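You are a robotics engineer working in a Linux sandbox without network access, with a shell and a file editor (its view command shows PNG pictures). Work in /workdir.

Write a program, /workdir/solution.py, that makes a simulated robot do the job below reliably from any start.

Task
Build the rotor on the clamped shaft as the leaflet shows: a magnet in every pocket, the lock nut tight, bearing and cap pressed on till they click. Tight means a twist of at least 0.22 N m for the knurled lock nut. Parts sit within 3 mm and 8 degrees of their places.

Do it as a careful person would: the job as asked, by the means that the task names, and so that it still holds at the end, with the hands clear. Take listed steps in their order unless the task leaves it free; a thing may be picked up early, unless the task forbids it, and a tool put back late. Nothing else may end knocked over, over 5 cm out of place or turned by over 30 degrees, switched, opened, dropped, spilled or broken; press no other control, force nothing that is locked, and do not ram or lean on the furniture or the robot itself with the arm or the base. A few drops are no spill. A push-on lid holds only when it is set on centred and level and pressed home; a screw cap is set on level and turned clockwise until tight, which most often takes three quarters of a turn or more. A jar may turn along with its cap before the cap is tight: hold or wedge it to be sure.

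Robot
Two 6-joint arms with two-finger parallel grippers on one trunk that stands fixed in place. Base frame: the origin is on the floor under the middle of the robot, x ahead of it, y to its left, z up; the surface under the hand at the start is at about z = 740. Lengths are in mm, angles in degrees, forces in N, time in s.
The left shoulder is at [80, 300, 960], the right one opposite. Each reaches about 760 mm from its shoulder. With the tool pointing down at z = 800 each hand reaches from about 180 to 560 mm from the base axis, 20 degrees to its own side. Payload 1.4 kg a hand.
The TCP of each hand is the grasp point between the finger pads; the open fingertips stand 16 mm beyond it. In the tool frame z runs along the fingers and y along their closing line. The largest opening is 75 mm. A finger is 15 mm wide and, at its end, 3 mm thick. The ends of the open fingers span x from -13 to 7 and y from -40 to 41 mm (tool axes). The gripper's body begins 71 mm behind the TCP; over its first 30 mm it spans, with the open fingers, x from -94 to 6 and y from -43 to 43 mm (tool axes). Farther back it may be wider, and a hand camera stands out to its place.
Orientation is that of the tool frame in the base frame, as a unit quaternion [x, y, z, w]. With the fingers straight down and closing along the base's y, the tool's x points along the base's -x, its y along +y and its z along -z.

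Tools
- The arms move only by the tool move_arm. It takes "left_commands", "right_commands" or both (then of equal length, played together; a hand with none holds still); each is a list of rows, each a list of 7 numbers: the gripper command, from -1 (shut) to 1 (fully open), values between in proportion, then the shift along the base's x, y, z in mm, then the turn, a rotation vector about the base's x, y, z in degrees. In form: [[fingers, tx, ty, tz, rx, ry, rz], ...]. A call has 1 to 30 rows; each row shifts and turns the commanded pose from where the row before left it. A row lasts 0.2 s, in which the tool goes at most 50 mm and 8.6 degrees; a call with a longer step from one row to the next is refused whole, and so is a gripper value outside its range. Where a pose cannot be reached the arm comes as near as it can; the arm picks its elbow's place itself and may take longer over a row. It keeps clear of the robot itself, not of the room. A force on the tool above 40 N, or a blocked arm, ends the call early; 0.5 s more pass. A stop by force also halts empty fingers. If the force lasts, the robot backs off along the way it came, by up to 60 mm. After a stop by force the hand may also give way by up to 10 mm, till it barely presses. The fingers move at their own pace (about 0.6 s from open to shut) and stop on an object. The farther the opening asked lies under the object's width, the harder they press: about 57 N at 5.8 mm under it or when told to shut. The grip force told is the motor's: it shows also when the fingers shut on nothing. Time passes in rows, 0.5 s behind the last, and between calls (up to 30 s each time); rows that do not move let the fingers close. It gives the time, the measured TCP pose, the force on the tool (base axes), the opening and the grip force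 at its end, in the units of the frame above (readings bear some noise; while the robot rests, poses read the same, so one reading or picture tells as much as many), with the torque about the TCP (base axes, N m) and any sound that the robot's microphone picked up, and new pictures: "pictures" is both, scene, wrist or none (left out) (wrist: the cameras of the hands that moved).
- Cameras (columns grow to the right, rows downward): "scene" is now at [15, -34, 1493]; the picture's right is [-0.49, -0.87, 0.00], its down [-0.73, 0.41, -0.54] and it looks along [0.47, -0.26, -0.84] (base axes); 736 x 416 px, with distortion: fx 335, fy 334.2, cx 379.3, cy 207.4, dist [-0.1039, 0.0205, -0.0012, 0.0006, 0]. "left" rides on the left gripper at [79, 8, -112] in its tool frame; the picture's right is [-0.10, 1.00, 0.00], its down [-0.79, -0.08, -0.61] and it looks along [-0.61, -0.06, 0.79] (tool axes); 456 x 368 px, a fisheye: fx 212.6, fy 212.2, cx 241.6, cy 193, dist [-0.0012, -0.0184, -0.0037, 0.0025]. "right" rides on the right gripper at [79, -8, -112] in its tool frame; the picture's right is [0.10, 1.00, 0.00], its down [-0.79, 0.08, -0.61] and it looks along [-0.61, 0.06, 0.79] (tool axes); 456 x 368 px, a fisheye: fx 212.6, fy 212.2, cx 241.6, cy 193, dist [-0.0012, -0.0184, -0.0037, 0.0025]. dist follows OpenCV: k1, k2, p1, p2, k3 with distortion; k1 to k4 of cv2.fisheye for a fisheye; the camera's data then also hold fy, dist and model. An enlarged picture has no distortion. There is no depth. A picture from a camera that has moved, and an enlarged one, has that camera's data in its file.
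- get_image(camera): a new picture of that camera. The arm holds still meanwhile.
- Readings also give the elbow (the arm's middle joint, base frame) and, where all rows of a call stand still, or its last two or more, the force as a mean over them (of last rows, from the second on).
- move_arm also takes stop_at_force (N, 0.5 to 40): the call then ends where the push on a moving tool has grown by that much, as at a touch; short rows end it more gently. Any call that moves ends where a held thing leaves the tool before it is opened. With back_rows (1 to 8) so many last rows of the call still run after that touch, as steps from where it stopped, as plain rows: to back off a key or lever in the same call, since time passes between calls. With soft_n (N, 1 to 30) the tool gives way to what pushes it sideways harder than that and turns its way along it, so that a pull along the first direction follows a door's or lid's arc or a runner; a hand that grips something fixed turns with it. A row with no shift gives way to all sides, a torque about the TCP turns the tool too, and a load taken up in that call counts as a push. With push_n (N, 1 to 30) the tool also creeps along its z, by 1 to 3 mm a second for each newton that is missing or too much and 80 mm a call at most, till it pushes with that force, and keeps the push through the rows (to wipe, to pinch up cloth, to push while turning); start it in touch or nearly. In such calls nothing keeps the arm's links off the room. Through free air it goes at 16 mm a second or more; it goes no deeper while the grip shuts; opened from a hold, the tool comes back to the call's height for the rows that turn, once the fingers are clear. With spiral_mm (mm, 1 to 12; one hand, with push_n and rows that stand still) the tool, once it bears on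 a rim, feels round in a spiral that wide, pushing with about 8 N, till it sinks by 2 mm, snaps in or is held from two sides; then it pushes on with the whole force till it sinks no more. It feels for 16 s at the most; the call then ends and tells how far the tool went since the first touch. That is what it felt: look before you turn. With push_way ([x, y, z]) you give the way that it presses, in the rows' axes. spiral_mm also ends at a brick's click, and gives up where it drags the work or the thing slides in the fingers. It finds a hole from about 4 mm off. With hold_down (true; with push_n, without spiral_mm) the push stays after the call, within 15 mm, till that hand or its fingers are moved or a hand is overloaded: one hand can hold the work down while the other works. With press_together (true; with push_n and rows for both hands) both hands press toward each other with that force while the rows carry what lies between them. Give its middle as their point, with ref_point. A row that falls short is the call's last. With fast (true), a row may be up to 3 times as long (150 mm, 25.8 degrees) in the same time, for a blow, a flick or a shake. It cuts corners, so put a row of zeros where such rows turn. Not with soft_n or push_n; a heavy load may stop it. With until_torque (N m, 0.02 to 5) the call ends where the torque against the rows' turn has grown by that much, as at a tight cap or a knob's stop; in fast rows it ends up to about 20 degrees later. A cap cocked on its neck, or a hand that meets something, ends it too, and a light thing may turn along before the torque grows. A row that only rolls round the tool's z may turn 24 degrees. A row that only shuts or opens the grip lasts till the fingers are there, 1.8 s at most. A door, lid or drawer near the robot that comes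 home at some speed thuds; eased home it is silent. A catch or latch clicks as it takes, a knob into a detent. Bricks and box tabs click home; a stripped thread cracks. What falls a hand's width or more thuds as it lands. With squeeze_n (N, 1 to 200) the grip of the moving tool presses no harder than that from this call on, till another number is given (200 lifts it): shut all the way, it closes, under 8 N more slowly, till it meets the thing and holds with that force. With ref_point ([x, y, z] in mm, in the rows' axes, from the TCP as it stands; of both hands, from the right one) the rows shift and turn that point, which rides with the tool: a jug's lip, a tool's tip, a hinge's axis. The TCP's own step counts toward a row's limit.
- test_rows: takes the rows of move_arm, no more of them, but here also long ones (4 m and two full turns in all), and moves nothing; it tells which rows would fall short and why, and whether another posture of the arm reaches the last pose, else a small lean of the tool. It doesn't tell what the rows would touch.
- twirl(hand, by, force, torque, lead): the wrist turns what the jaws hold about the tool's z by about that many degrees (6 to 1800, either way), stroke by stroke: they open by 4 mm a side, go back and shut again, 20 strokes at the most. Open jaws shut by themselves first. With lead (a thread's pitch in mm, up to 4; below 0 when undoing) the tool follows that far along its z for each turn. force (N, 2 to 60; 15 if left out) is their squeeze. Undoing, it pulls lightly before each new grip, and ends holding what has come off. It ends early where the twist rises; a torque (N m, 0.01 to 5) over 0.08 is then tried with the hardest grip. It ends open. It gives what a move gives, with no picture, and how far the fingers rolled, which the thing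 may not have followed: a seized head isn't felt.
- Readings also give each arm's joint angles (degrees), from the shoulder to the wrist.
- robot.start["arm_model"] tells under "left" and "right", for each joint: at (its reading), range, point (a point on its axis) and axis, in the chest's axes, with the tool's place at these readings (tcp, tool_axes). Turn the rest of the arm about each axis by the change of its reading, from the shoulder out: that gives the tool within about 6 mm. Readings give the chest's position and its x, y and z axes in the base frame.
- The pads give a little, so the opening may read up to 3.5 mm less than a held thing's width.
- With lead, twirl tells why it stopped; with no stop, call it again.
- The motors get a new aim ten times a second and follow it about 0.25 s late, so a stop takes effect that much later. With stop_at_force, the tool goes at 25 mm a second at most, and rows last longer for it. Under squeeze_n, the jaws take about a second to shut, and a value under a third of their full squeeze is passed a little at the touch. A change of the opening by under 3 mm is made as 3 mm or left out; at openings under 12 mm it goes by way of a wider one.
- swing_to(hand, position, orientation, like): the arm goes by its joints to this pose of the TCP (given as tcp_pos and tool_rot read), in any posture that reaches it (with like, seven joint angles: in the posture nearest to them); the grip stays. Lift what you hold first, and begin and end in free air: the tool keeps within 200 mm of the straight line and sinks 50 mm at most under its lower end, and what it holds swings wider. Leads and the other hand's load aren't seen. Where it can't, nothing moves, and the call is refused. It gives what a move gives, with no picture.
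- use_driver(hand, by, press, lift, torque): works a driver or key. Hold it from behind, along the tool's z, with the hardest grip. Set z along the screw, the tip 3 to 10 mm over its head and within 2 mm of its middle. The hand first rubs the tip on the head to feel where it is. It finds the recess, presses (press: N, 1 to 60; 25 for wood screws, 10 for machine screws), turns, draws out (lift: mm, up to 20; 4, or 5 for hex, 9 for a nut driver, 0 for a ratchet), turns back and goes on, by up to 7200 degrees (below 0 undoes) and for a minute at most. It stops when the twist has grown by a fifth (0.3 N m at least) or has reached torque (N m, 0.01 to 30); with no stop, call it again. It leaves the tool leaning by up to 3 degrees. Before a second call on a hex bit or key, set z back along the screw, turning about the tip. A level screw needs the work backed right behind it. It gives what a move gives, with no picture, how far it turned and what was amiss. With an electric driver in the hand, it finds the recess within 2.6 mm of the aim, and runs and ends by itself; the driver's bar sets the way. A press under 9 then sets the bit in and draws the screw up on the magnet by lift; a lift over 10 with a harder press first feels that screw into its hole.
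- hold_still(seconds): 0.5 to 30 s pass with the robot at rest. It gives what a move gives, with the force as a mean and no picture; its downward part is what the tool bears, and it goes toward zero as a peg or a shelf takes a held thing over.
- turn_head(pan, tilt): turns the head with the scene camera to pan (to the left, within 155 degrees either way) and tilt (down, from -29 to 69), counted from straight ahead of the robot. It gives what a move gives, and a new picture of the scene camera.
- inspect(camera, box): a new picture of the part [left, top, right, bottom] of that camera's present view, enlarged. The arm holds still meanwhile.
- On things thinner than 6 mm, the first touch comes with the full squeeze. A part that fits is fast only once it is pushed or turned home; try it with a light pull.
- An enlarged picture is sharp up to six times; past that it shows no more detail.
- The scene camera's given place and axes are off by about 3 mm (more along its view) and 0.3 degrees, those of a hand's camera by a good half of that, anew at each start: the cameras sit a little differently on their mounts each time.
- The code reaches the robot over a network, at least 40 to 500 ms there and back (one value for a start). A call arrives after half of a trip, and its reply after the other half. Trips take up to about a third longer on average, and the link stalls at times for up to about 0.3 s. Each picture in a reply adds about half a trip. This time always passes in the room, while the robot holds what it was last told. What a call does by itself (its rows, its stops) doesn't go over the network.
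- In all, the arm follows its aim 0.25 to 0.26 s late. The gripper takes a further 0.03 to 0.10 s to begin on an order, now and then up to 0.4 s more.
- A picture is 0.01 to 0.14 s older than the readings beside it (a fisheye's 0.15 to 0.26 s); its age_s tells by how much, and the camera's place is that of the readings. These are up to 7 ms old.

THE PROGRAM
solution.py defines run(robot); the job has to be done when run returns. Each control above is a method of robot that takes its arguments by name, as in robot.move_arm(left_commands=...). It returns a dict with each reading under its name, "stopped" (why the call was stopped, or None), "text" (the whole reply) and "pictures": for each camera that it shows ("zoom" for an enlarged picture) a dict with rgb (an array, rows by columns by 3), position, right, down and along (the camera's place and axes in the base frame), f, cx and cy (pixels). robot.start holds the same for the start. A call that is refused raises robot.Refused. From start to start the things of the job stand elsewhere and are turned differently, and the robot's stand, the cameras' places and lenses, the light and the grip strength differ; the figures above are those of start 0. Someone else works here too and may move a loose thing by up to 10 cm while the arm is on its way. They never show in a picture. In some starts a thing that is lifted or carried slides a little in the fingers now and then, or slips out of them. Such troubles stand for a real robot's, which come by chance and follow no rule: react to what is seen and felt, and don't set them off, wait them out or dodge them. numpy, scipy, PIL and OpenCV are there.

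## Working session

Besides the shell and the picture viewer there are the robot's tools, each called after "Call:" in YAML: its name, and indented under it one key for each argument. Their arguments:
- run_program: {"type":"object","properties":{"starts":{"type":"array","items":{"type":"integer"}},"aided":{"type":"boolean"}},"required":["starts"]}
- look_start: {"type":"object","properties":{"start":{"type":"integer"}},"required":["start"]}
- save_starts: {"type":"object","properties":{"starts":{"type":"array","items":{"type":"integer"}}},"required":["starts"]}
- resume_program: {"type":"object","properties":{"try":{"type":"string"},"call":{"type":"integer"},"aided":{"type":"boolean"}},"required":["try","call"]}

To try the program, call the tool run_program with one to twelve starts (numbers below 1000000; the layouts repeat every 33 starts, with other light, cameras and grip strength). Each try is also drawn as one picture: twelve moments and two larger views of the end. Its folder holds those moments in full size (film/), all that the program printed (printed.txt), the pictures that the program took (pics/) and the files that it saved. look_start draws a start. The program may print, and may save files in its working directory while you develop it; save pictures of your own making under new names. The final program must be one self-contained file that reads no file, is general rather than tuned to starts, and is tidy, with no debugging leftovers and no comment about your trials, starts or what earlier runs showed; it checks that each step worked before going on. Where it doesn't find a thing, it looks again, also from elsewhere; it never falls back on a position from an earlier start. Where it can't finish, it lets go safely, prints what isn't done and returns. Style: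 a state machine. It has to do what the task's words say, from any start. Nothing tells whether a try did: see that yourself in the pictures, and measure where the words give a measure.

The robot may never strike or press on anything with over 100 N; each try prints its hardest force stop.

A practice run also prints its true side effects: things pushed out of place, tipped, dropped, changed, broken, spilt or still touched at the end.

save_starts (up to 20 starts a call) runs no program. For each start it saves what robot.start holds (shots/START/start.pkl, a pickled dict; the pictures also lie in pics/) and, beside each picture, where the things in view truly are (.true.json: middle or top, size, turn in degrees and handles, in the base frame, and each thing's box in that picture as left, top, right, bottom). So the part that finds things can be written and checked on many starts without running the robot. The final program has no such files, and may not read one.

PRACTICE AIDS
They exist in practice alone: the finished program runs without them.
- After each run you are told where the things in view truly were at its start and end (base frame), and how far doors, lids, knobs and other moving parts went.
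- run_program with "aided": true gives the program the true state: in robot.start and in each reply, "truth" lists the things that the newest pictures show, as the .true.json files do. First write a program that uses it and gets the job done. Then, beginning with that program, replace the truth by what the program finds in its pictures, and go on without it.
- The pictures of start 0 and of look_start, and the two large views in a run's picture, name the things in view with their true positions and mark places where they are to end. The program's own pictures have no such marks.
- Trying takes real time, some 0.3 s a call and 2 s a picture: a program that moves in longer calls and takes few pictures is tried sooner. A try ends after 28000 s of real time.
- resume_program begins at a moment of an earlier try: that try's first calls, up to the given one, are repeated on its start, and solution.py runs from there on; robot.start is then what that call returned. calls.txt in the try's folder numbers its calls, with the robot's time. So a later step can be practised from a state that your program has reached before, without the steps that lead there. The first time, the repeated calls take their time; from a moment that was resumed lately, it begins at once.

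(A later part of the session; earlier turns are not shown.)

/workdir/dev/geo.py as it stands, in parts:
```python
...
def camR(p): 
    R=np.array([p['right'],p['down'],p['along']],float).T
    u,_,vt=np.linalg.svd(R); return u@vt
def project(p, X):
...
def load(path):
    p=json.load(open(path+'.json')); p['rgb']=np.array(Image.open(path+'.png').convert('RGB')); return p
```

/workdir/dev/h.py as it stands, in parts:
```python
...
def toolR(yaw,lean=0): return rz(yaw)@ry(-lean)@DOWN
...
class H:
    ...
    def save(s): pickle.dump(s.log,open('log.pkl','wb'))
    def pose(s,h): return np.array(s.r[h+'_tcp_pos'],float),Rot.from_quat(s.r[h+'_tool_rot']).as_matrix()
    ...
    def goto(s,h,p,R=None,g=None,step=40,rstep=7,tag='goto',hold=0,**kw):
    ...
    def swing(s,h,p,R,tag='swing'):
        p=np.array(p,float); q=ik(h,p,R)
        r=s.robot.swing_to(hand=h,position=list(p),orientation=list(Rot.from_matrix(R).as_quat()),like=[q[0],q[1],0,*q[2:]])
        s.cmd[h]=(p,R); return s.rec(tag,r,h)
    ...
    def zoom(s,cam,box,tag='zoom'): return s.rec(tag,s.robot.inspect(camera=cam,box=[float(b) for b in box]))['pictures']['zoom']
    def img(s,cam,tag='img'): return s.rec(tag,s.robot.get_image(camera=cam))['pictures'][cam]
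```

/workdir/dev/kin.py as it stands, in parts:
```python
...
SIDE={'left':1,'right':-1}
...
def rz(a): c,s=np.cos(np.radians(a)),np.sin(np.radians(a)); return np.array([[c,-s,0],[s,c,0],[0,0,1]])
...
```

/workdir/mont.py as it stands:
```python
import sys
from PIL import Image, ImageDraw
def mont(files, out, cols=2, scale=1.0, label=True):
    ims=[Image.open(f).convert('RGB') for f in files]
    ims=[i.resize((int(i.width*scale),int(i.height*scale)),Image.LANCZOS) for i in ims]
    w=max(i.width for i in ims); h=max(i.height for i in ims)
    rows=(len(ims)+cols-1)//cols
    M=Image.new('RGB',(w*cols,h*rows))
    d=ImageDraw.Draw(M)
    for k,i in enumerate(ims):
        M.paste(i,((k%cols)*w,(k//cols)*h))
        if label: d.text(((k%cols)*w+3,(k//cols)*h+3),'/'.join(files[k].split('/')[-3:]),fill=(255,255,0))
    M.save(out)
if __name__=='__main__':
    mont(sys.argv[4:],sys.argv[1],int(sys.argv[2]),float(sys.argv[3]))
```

View /tmp/m3.png

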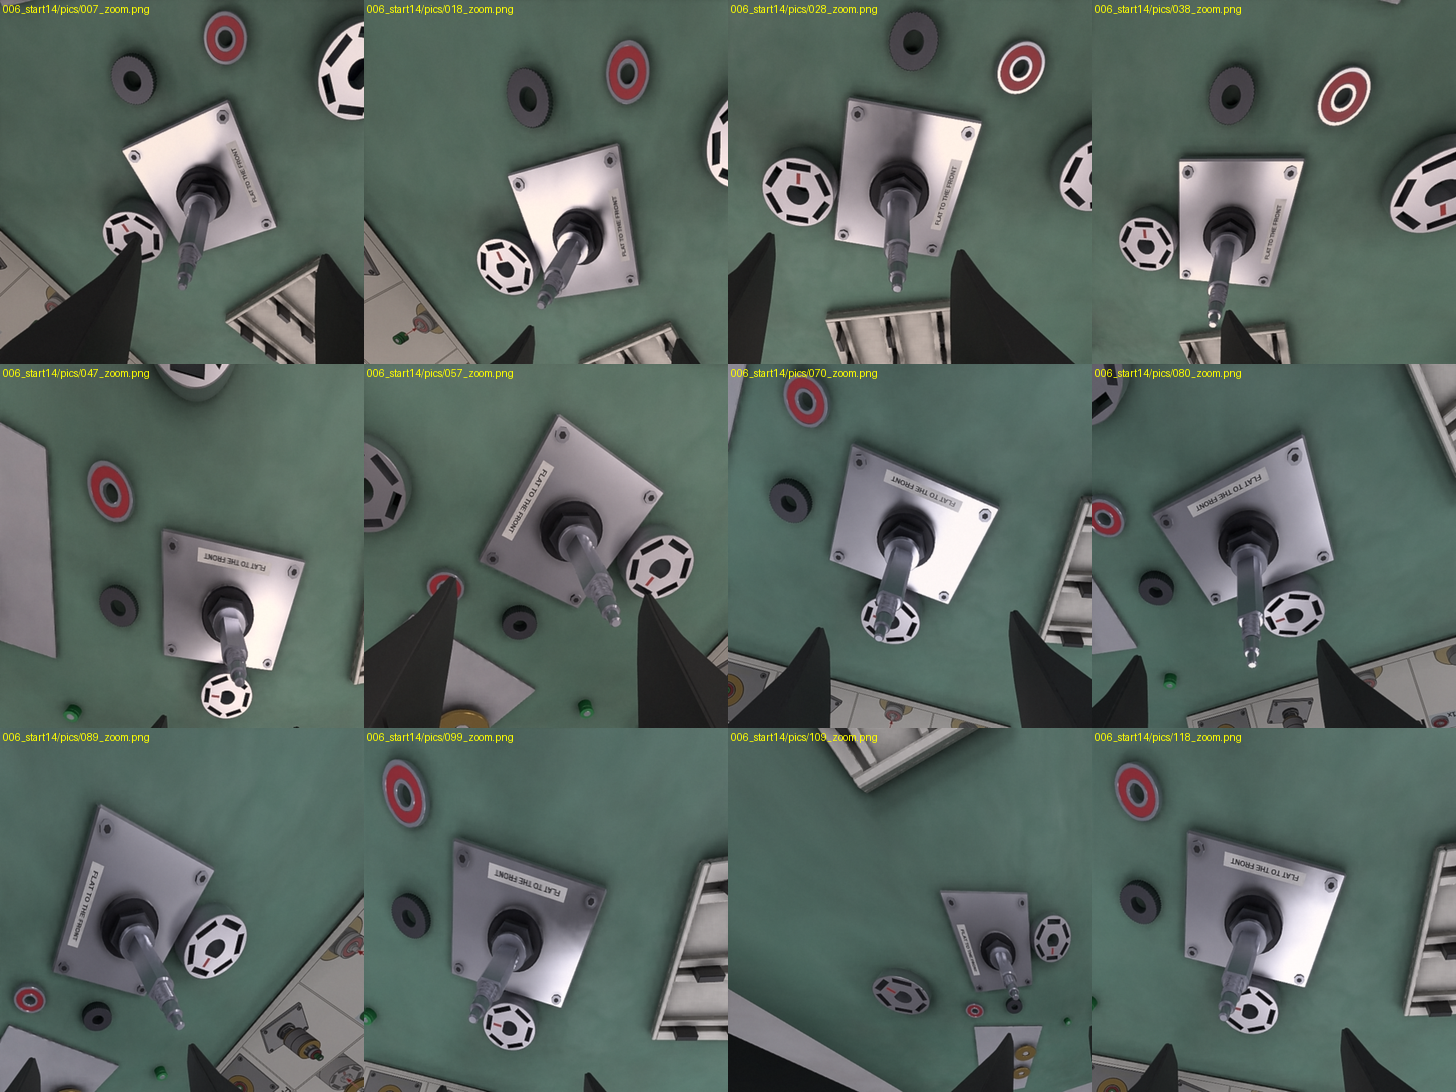

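```bash
cd /workdir; cat > dev/vis.py <<'EOF'
import numpy as np, cv2
from scipy.spatial.transform import Rotation as Rot
from kin import rx,ry,rz
from geo import camR
def expm(v): return Rot.from_rotvec(v,degrees=True).as_matrix()
LUM,GREEN,RED,YELLOW,ANY=range(5)
class Shot:
    def __init__(s,p):
        s.rgb=p['rgb']; s.f,s.cx,s.cy=p['f'],p['cx'],p['cy']; s.R=camR(p); s.o=np.array(p['position'],float)
        im=cv2.GaussianBlur(s.rgb.astype(np.float32),(0,0),0.7); r,g,b=np.log(im+12).transpose(2,0,1)
        s.ch=np.stack([np.log(im.mean(2)+25),2.5*(g-0.7*r-0.3*b),1.5*(r-g),1.2*(0.5*(r+g)-b)],-1)
        s.h,s.w=s.rgb.shape[:2]
    def px(s,c): return np.c_[s.f*c[:,0]/c[:,2]+s.cx,s.f*c[:,1]/c[:,2]+s.cy]
def line(a,b,out,chan,sign,step=2.0,trim=0.1):
    a,b=np.array(a,float),np.array(b,float); L=np.linalg.norm(b-a); n=max(2,int(L/step))
    t=np.linspace(trim,1-trim,n)[:,None]
    return np.c_[a+t*(b-a),np.tile(np.r_[(b-a)/L,out,chan,sign],(n,1))]
def ring(r,z,chan,sign,n=48,c=(0,0),a0=0,a1=360):
    a=np.radians(a0+(np.arange(n)+.5)/n*(a1-a0)); co,si,o=np.cos(a),np.sin(a),np.zeros(n)
    return np.c_[c[0]+r*co,c[1]+r*si,o+z,-si,co,o,co,si,o,o+chan,o+sign]
def poly(pts,chan,sign,**k):
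    pts=np.array(pts,float); E=[]
    for a,b in zip(pts,np.roll(pts,-1,0)):
        t=(b-a)/np.linalg.norm(b-a); E.append(line(a,b,[t[1],-t[0],0],chan,sign,**k))
    return np.vstack(E)
def rect(hx,hy,z,chan,sign,c=(0,0),**k):
    return poly([[c[0]+x*hx,c[1]+y*hy,z] for x,y in((1,-1),(1,1),(-1,1),(-1,-1))],chan,sign,**k)
def moved(E,R,t):
    E=E.copy(); E[:,:3]=E[:,:3]@R.T+t; E[:,3:6]=E[:,3:6]@R.T; E[:,6:9]=E[:,6:9]@R.T; return E
def flat(shot,C):
    """edges in camera frame -> pixels and outward normals"""
    u=shot.px(C[:,:3]); t=shot.px(C[:,:3]+.05*C[:,3:6])-u; o=shot.px(C[:,:3]+.05*C[:,6:9])-u
    n=np.c_[t[:,1],-t[:,0]]; n/=np.linalg.norm(n,axis=1)[:,None]+1e-12
    return u,n*np.where((n*o).sum(1)<0,-1,1)[:,None]
def search(shot,C,rad,blur=2.0):
    u,n=flat(shot,C); rad=int(rad); k=max(1,int(blur/1.3))
    key=(blur,)
    if getattr(shot,'key',None)!=key:
        b=cv2.GaussianBlur(shot.ch,(0,0),blur)
        gx,gy=cv2.Sobel(b,-1,1,0)*blur/8,cv2.Sobel(b,-1,0,1)*blur/8
        m=np.hypot(gx,gy)+0.05; shot.g=(gx/m,gy/m); shot.key=key
    gx,gy=shot.g; m=rad//k; S=np.zeros((2*m+1,2*m+1),np.float32); off=np.arange(-m,m+1)*k
    for (x,y),(nx,ny),c,sg in zip(np.round(u).astype(int),n,C[:,9].astype(int),C[:,10]):
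        ix=np.flatnonzero((x+off>=0)&(x+off<shot.w)); iy=np.flatnonzero((y+off>=0)&(y+off<shot.h))
        if not len(ix) or not len(iy): continue
        sl=(slice(y+off[iy[0]],y+off[iy[-1]]+1,k),slice(x+off[ix[0]],x+off[ix[-1]]+1,k))
        if c==ANY: v=np.abs(gx[sl][...,:2]*nx+gy[sl][...,:2]*ny).max(-1)
        else:
            v=gx[sl][...,c]*nx+gy[sl][...,c]*ny; v=v*sg if sg else np.abs(v)
        S[iy[0]:iy[-1]+1,ix[0]:ix[-1]+1]+=v
    j,i=np.unravel_index(S.argmax(),S.shape)
    return np.array([off[i],off[j]],float),S[j,i]/len(u)
def probe(shot,C,rad,floor=0.02):
    u,n=flat(shot,C); st=0.5 if rad<8 else 1.0; d=np.arange(-rad-1,rad+1.01,st); t=np.c_[-n[:,1],n[:,0]]
    P=0
    for w in(-1.2,0,1.2):
        xy=(u[:,None]+d[None,:,None]*n[:,None]+w*t[:,None]).astype(np.float32)
        P=P+cv2.remap(shot.ch,xy[...,0],xy[...,1],cv2.INTER_LINEAR,borderMode=cv2.BORDER_REPLICATE)/3
    k=int(round(1/st)); G=(P[:,2*k:]-P[:,:-2*k])/2; d=d[k:-k]
    c=C[:,9].astype(int); i=np.arange(len(u)); g=G[i,:,np.minimum(c,3)]; sg=C[:,10:11]
    g=np.where(sg==0,np.abs(g),g*sg); g=np.where((c==ANY)[:,None],np.linalg.norm(G[...,:2],axis=2),g)
    peak=(g[:,1:-1]>=g[:,:-2])&(g[:,1:-1]>g[:,2:])
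    sc=np.where(peak,np.maximum(g[:,1:-1],0)*np.exp(-.5*(d[1:-1]/(.7*rad))**2),0); j=sc.argmax(1)+1
    a,b,e=g[i,j-1],g[i,j],g[i,j+1]; off=d[j]+st*np.clip(.5*(a-e)/np.minimum(a-2*b+e,-1e-9),-1,1)
    ok=(sc.max(1)>0)&(b>floor)&(u[:,0]>2)&(u[:,0]<shot.w-3)&(u[:,1]>2)&(u[:,1]<shot.h-3)
    return u+off[:,None]*n,n,ok*np.minimum(b/(3*floor),1)
def fit(shots,model,x,sig,rads=(8,5,3,2,2),x0=None):
    x=np.array(x,float); x0=x.copy() if x0 is None else x0; W=np.diag(1/np.array(sig,float)**2) if np.ndim(sig)==1 else np.linalg.inv(sig)
    for rad in rads:
        Cs=model(x); obs=[probe(s,C,rad) for s,C in zip(shots,Cs)]
        def res(x): return np.concatenate([((s.px(C[:,:3])-o[0])*o[1]).sum(1) for s,C,o in zip(shots,model(x),obs)])
        w0=np.concatenate([o[2] for o in obs]); r=res(x); J=np.stack([(res(x+1e-3*e)-r)/1e-3 for e in np.eye(len(x))],1); dx=np.zeros(len(x))
        for it in range(6):
            w=w0/(1+((r+J@dx)/max(.5,rad*.25))**2)**2
            Hh=(J*w[:,None]).T@J; dx=-np.linalg.solve(Hh+W,J.T@(w*r)+W@(x-x0))
        x=x+dx; r=r+J@dx
    return x,(w0>0)&(np.abs(r)<1.2),np.linalg.inv(Hh+W)
def draw(shot,Cs,inl=None,scale=2):
    im=cv2.resize(shot.rgb,None,fx=scale,fy=scale,interpolation=cv2.INTER_CUBIC)
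    for k,(x,y) in enumerate(shot.px(Cs[:,:3])):
        cv2.circle(im,(int((x+.5)*scale*16-8),int((y+.5)*scale*16-8)),16,(255,0,255) if inl is not None and not inl[k] else (0,255,255),-1,cv2.LINE_AA,4)
    return im
EOF
cat > dev/t_plate.py <<'EOF'
import sys,pickle; sys.path.insert(0,'/workdir/dev')
from h import *; from vis import *
S=np.array([454.2,-26.9,740]); YAW=180-0.2
def sockets(z=14,bx=41,by=51): return np.vstack([ring(2.3,z,LUM,1,12,(x*bx,y*by)) for x in(1,-1) for y in(1,-1)])
PL=rect(49.5,59.5,10,GREEN,1,step=4)
def tocam(sh,E,x):
    C=moved(E,rz(YAW),S); C=moved(C,sh.R.T,-sh.R.T@sh.o)
    piv=np.array([0,0,140.]); D=expm(x[3:6]); return moved(C,D,piv-D@piv+x[:3])
out=[];ims=[]
for run in ('006_start14','006_start47'):
  for tag,cmd,r,rd in pickle.load(open(f'runs/{run}/log.pkl','rb')):
    if not tag.startswith('view'): continue
    sh=Shot(r['pictures']['zoom']); best=None
    E=np.vstack([PL,ring(24,16,LUM,1,24)])
    for a in(-6,-3,0,3,6):
        x=np.r_[0,0,0,0,0,a]; d,sc=search(sh,tocam(sh,E,x),50,2.5)
        if best is None or sc>best[0]: best=sc,x,d
    sc,x,d=best; x=x.astype(float); z=tocam(sh,E,x)[:,2].mean(); x[:2]+=d*z/sh.f
    x,inl,cov=fit([sh],lambda x:[tocam(sh,PL,x)],x,[8,8,8,4,4,4],(10,8,5,3))
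    E=np.vstack([PL,sockets()])
    x,inl,cov=fit([sh],lambda x:[tocam(sh,E,x)],x,[8,8,8,4,4,4],(3,2,2))
    print(run,tag,round(sc,2),x,inl.mean().round(2),np.sqrt(np.diag(cov)))
    out.append((run,tag[5:],r['pictures']['zoom'],rd,x)); ims.append(draw(sh,tocam(sh,E,x),inl,1))
pickle.dump(out,open('/tmp/pl.pkl','wb'))
Image.fromarray(np.vstack([np.hstack(ims[i:i+12:4]) for i in (0,24)])).save('/tmp/m3.png')
EOF
python3 dev/t_plate.py | awk 'NR%3==0'
```

```text
006_start14 view_right 0.67 [ 2.    1.35 -6.3  -2.13  2.31  1.45] 0.87 [1.9  1.09 0.81 0.39 0.45 0.4 ]
006_start14 view_right 0.68 [ 3.01  3.21 -6.8  -2.96  1.56  1.17] 0.92 [3.06 1.71 1.98 0.72 0.74 0.66]
006_start14 view_right 0.65 [ 0.68  1.91 -4.   -1.37 -2.2  -1.83] 0.85 [1.75 1.24 0.44 0.37 0.45 0.32]
006_start14 view_right 0.6 [-0.27  7.39 -2.14 -1.69 -1.32 -1.45] 0.86 [2.39 1.34 1.14 0.55 0.59 0.48]
006_start14 view_right 0.65 [-1.52  5.45 -1.81 -1.87 -0.13 -0.48] 0.83 [1.47 1.75 1.49 0.65 0.34 0.28]
006_start14 view_right 0.58 [-5.   -8.42 -6.43 -1.21  0.73  0.36] 0.86 [1.77 0.79 0.61 0.29 0.4  0.34]
006_start14 view_right 0.53 [ 1.   -1.6  -7.72  0.4   2.31  1.37] 0.82 [1.1  1.77 0.55 0.56 0.33 0.19]
006_start14 view_right 0.67 [-4.37  8.97 -1.1  -0.85 -1.09 -1.39] 0.9 [3.15 2.57 1.91 0.78 0.73 0.74]
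006_start14 view_left 0.58 [-5.36 -7.17 -8.25 -1.87  1.86 -7.4 ] 0.86 [2.17 1.05 0.82 0.38 0.53 0.41]
006_start14 view_left 0.49 [ 3.65  1.97 -4.23  2.47  3.25 -6.68] 0.82 [1.4  0.91 0.61 0.34 0.38 0.27]
006_start14 view_left 0.45 [ 0.33 -3.47 -7.31  0.88  1.71 -7.42] 0.83 [1.1  1.39 0.82 0.53 0.29 0.24]
006_start14 view_left 0.62 [ 3.02  2.26 -2.39  2.49  4.15 -5.53] 0.85 [1.54 1.14 0.65 0.37 0.36 0.25]
006_start14 view_left 0.48 [ 3.38  5.68 -1.75  2.54  4.11 -5.82] 0.85 [1.41 1.47 0.73 0.46 0.36 0.33]
006_start14 view_left 0.5 [ 4.68  4.28 -2.27  2.57  3.74 -6.18] 0.86 [1.4  0.98 0.56 0.36 0.38 0.3 ]
006_start14 view_left 0.53 [ 2.19  3.32 -3.88  2.46  4.06 -6.06] 0.83 [2.01 0.99 0.81 0.38 0.48 0.33]
006_start14 view_left 0.45 [ 1.15  6.05 -2.84  2.15  4.39 -5.45] 0.88 [2.05 2.17 1.86 0.75 0.5  0.45]
006_start47 view_right 0.68 [ 2.64  1.04 -7.86 -2.13  2.5   1.02] 0.91 [1.86 1.11 0.78 0.4  0.45 0.39]
006_start47 view_right 0.7 [ 4.92  3.38 -6.62 -2.73  1.51  0.64] 0.92 [3.01 1.72 1.98 0.73 0.73 0.65]
006_start47 view_right 0.67 [ 0.35  3.66 -3.81 -1.35 -1.55 -1.89] 0.89 [1.72 1.24 0.45 0.36 0.44 0.3 ]
006_start47 view_right 0.63 [ 0.72  6.08 -3.88 -2.61 -1.04 -1.42] 0.93 [2.3  1.29 1.12 0.53 0.58 0.45]
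006_start47 view_right 0.67 [ 0.63  4.82 -3.8  -2.19 -0.02 -0.68] 0.86 [1.46 1.71 1.51 0.64 0.34 0.28]
006_start47 view_right 0.52 [ -4.74 -10.12  -8.29  -0.9    0.61  -0.17] 0.89 [1.66 0.81 0.56 0.28 0.38 0.32]
006_start47 view_right 0.47 [ 0.67 -0.8  -9.7   0.49  2.61  1.05] 0.85 [1.03 1.66 0.52 0.52 0.3  0.18]
006_start47 view_right 0.7 [-1.78  8.63 -3.47 -1.47 -1.27 -1.62] 0.93 [3.11 2.46 1.88 0.75 0.72 0.73]
006_start47 view_left 0.62 [-3.96 -7.96 -5.43 -1.82  1.69 -7.39] 0.86 [2.1  1.02 0.79 0.37 0.51 0.4 ]
006_start47 view_left 0.57 [ 5.35  2.48 -1.12  2.57  3.26 -6.62] 0.82 [1.41 0.94 0.6  0.35 0.39 0.27]
006_start47 view_left 0.5 [ 2.34 -3.9  -4.66  1.03  1.66 -7.43] 0.82 [1.04 1.34 0.8  0.51 0.28 0.23]
006_start47 view_left 0.66 [ 4.65  1.19  0.91  2.28  3.94 -5.46] 0.86 [1.61 1.17 0.67 0.39 0.38 0.26]
006_start47 view_left 0.59 [ 4.69  5.94  1.72  2.46  3.98 -5.84] 0.88 [1.43 1.53 0.72 0.48 0.36 0.33]
006_start47 view_left 0.61 [ 6.33  4.68  0.69  2.41  3.39 -6.26] 0.89 [1.43 1.01 0.55 0.36 0.39 0.3 ]
006_start47 view_left 0.6 [ 3.56  2.92 -0.87  2.2   3.97 -6.07] 0.84 [2.   1.   0.79 0.37 0.49 0.33]
006_start47 view_left 0.56 [ 2.85  6.68  0.48  2.13  4.22 -5.57] 0.89 [2.01 2.23 1.88 0.78 0.48 0.45]
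```

View /tmp/m3.png

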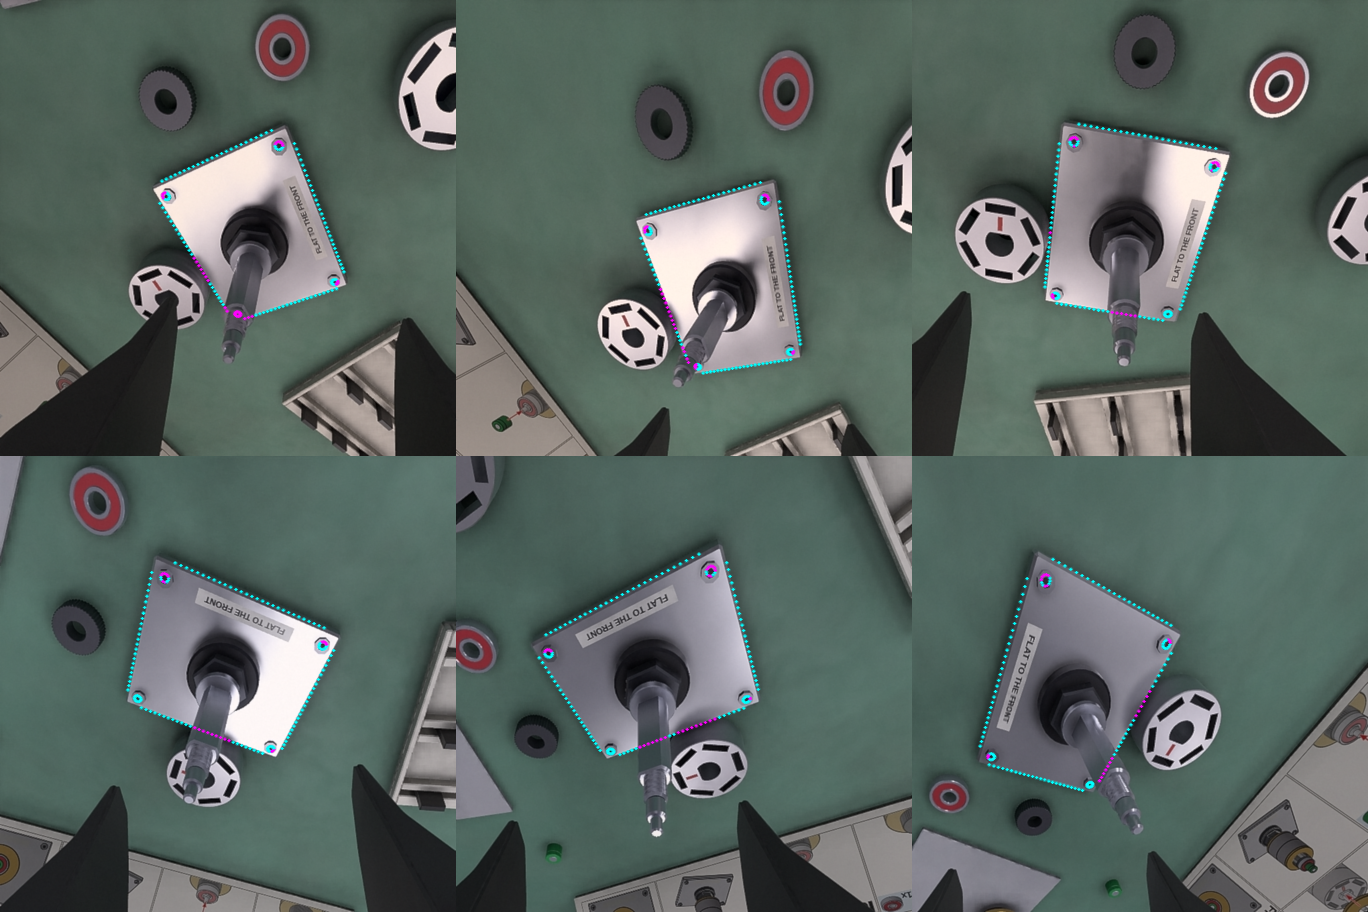

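```bash
cd /workdir; cat > solution.py <<'EOF'
import sys; sys.path.insert(0,'/workdir/dev')
from h import *; from geo import *
def run(robot):
    s=H(robot); s.quiet=True
    S=np.array([454.2,-26.9,0])
    s.swing('right',[130,-560,960],toolR(-75))
    h='left'
    def zoomat(h,X,w,tag):
        p,R=s.pose(h); sg=SIDE[h]
        o=p+R@[79,7.8*sg,-112.8]; c=dict(position=o,right=R@[-.098*sg,.995,0],down=R@[-.787,-.077*sg,-.612],along=R@[-.609,-.06*sg,.791],f=212.6,cx=241.6,cy=193,model='fisheye',dist=[0,-.018,0,0])
        u,v=project(c,X)[0]
        return s.zoom(h,[max(u-w,0),max(v-w,0),min(u+w,456),min(v+w,368)],tag)
    az=-40
    d=np.array([np.cos(np.radians(az)),np.sin(np.radians(az)),0])
    s.swing(h,S-d*90+[0,0,920],toolR(az,35))
    s.goto(h,S-d*45+[0,0,875],toolR(az,50),hold=1)
    s.img(h)
    zoomat(h,S+[0,0,810],90,'wide')
    zoomat(h,S+[0,0,855],42,'top')
    zoomat(h,S+[0,0,780],45,'low')
    s.goto(h,S-d*90+[0,0,920],toolR(az,35))
    s.swing(h,[330,100,930],toolR(-90,0))
    s.swing('right',[400,-110,900],toolR(0,0))
    s.img(h)
    zoomat(h,[400,-110,910],60,'finger')
    s.swing('right',[400,-110,900],toolR(90,0))
    zoomat(h,[400,-110,910],60,'finger')
    s.goto('right',[400,-110,900],g=-0.5,hold=4)
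    zoomat(h,[400,-110,910],60,'finger')
    s.save()
EOF
sed -i 's/s.swing(h,\[330,100,930\],toolR(-90,0))/s.swing(h,[400,20,960],toolR(-90,0)) if 0 else s.swing(h,[350,10,935],toolR(-70,45))/' solution.py
```

```text
(no output)
```

Call:
run_program:
  starts: [14]

```text
start 14: the program ran to its end; ended at 15 s after 16 calls; force stops 0; side effects: none; picture: runs/007_start14/film.png
truly, at the start (base frame, mm): balance disc middle [474.0, -272.0, 759.0], turned -103.0 degrees; rotor core middle [535.0, -18.0, 753.0], turned 0.0 degrees; magnet block middle [333.0, 241.0, 759.0], turned -70.0 degrees; magnet block middle [349.0, 198.0, 759.0], turned -70.0 degrees; magnet block middle [365.0, 155.0, 759.0], turned -70.0 degrees; magnet block middle [380.0, 112.0, 759.0], turned -70.0 degrees; magnet block middle [385.0, 260.0, 759.0], turned -70.0 degrees; magnet block middle [401.0, 217.0, 759.0], turned -70.0 degrees; balance disc middle [452.0, -364.0, 759.0], turned -103.0 degrees; rotor core middle [313.0, -73.0, 753.0], turned -149.0 degrees; magnet block middle [416.0, 174.0, 759.0], turned -70.0 degrees; magnet block middle [432.0, 130.0, 759.0], turned -70.0 degrees; magnet block middle [437.0, 279.0, 759.0], turned -70.0 degrees; magnet block middle [452.0, 236.0, 759.0], turned -70.0 degrees; magnet block middle [468.0, 193.0, 759.0], turned -70.0 degrees; magnet block middle [484.0, 149.0, 759.0], turned -70.0 degrees
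truly, at the end (base frame, mm): balance disc middle [474.0, -272.0, 759.0], turned -103.0 degrees; rotor core middle [535.0, -18.0, 753.0], turned 0.0 degrees; magnet block middle [333.0, 241.0, 759.0], turned -70.0 degrees; magnet block middle [349.0, 198.0, 759.0], turned -70.0 degrees; magnet block middle [365.0, 155.0, 759.0], turned -70.0 degrees; magnet block middle [380.0, 112.0, 759.0], turned -70.0 degrees; magnet block middle [385.0, 260.0, 759.0], turned -70.0 degrees; magnet block middle [401.0, 217.0, 759.0], turned -70.0 degrees; balance disc middle [452.0, -364.0, 759.0], turned -103.0 degrees; rotor core middle [313.0, -73.0, 753.0], turned -149.0 degrees; magnet block middle [416.0, 174.0, 759.0], turned -70.0 degrees; magnet block middle [432.0, 130.0, 759.0], turned -70.0 degrees; knurled lock nut middle [466.0, -129.0, 746.0], turned -17.0 degrees; red-sealed bearing middle [393.0, -125.0, 744.0], turned -83.0 degrees; encoder cap middle [593.0, -199.0, 747.0], turned 79.0 degrees; rotor parts board middle [417.0, -330.0, 750.0], turned -103.0 degrees
```

```bash
cd /workdir; R=$(ls -d runs/* | tail -1); echo $R; python3 mont.py /tmp/m3.png 3 1.1 $(ls $R/pics/*_zoom.png)
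```

```text
runs/007_start14
```

View /tmp/m3.png

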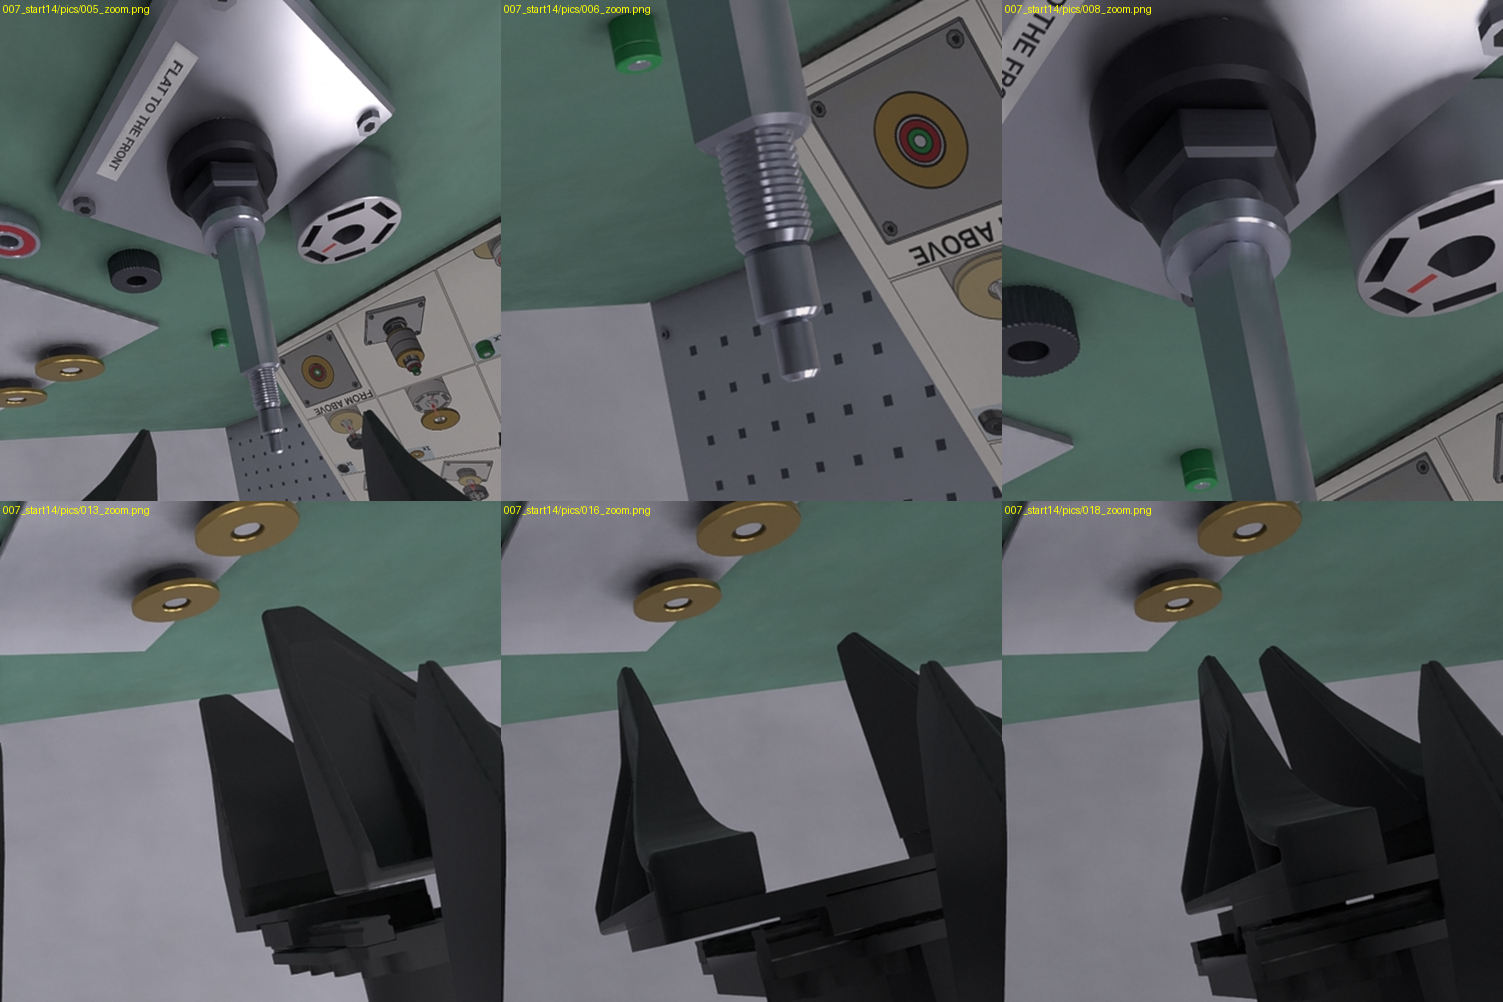

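```bash
cd /workdir; cat > /tmp/t.py <<'EOF'
import sys,pickle; sys.path.insert(0,'/workdir/dev')
from h import *; from vis import *; from geo import *
from scipy.optimize import least_squares
from PIL import ImageDraw
P=[load('runs/007_start14/pics/00%d_zoom'%i) for i in (5,6,8)]
im=Image.fromarray(P[0]['rgb']).resize((1368,1368),Image.BICUBIC).crop((100,0,1200,1300)); im.save('/tmp/m3.png')
EOF
python3 /tmp/t.py
```

```text
(no output)
```

View /tmp/m3.png

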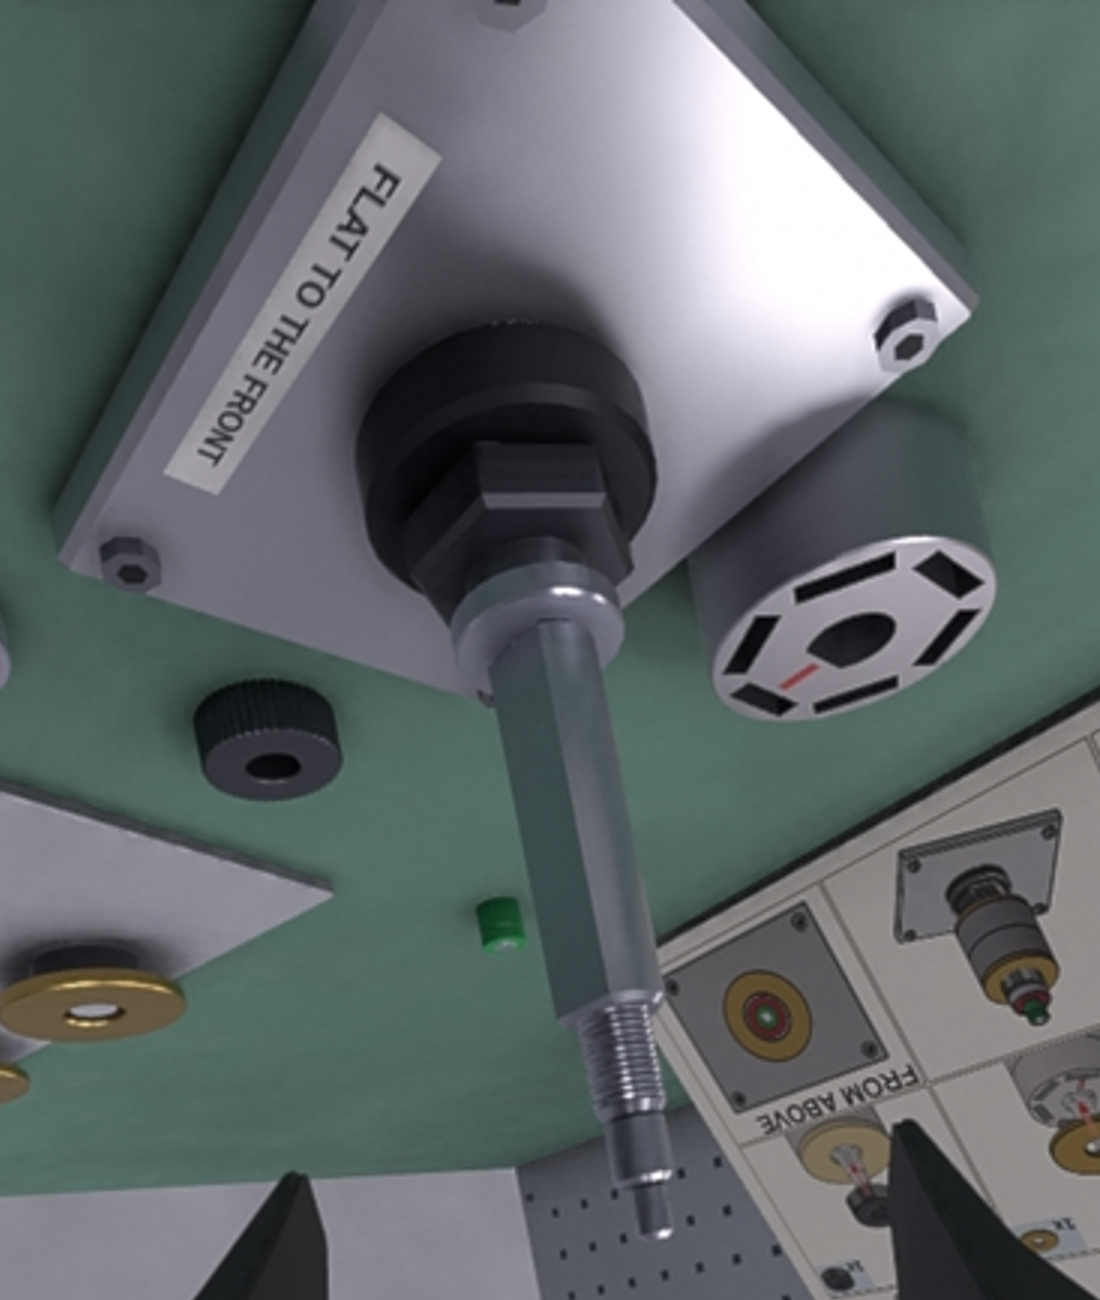

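```bash
cd /workdir; cat > /tmp/t.py <<'EOF'
import sys,pickle; sys.path.insert(0,'/workdir/dev')
from h import *; from vis import *; from geo import *
from scipy.optimize import least_squares
from PIL import ImageDraw
P=[load('runs/007_start14/pics/00%d_zoom'%i) for i in (5,6,8)]
uv=(np.array([[131,573],[908,347],[76,570],[970,314],[657,1235],[852,638],[274,766],[507,945],[95,1013],[507,-3]])+[100.5,0.5])/3-.5
def cam(p,x):
    R=expm(x[3:6])@camR(p); return dict(p,position=p['position']+x[:3],right=R[:,0],down=R[:,1],along=R[:,2])
def res(x):
    S=np.r_[x[6:8],740]; L=lambda v:S+rz(x[11])@np.array(v,float)
    X=[L([41,51,x[8]]),L([-41,-51,x[8]]),L([x[12],x[12]+10,x[9]]),L([-x[12],-x[12]-10,x[9]]),L([0,0,x[10]]),[535,-18,766],[466,-129,752],[593,-199,755],[474,-272,762],L([41,-51,x[8]])]
    return np.r_[((project(cam(P[0],x),X)-uv)*np.array([1,1,1,1,1,.5,.5,.5,.5,.3])[:,None]).ravel(),(x[9]-10)*2]
r=least_squares(res,np.r_[np.zeros(6),454,-27,14,10,141,180,49]); x=r.x; print(x,r.fun)
S=np.r_[x[6:8],740]; out=[]
for p,(z0,z1) in zip(P,((0,150),(95,150),(0,65))):
    c=cam(p,x); d=S-c['position']; d[2]=0; d/=np.linalg.norm(d); e=np.array([d[1],-d[0],0]); k=900/(z1-z0); W=500
    a,b=np.meshgrid((np.arange(W)-W/2)/k,z1-np.arange(900)/k)
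    U=project(c,S+a.reshape(-1,1)*e+b.reshape(-1,1)*[0,0,1]).reshape(900,W,2).astype(np.float32)
    im=Image.fromarray(cv2.remap(p['rgb'],U[...,0],U[...,1],cv2.INTER_CUBIC)); D=ImageDraw.Draw(im)
    for z in range(z0,z1,5): D.line([(0,(z1-z)*k),(60,(z1-z)*k)],fill=(255,255,0)); D.text((62,(z1-z)*k-5),str(z),fill=(255,255,0)); [D.ellipse([W/2+q*k-1,(z1-z)*k-1,W/2+q*k+1,(z1-z)*k+1],fill=(255,0,0)) for q in range(-30,31,3)]
    out.append(np.array(im))
Image.fromarray(np.hstack(out)).save('/tmp/m3.png')
EOF
python3 /tmp/t.py
```

```text
[  2.95  -4.21   1.24   3.9   -6.11  -2.63 455.44 -30.35  12.82   9.93 140.77 180.02  48.04] [ 1.02  0.57  0.35 -0.23 -0.7  -0.   -0.55  0.38 -0.16  0.03 -0.09  0.1   0.09  0.08 -0.24 -0.6   0.13 -0.29  0.2  -1.28 -0.15]
```

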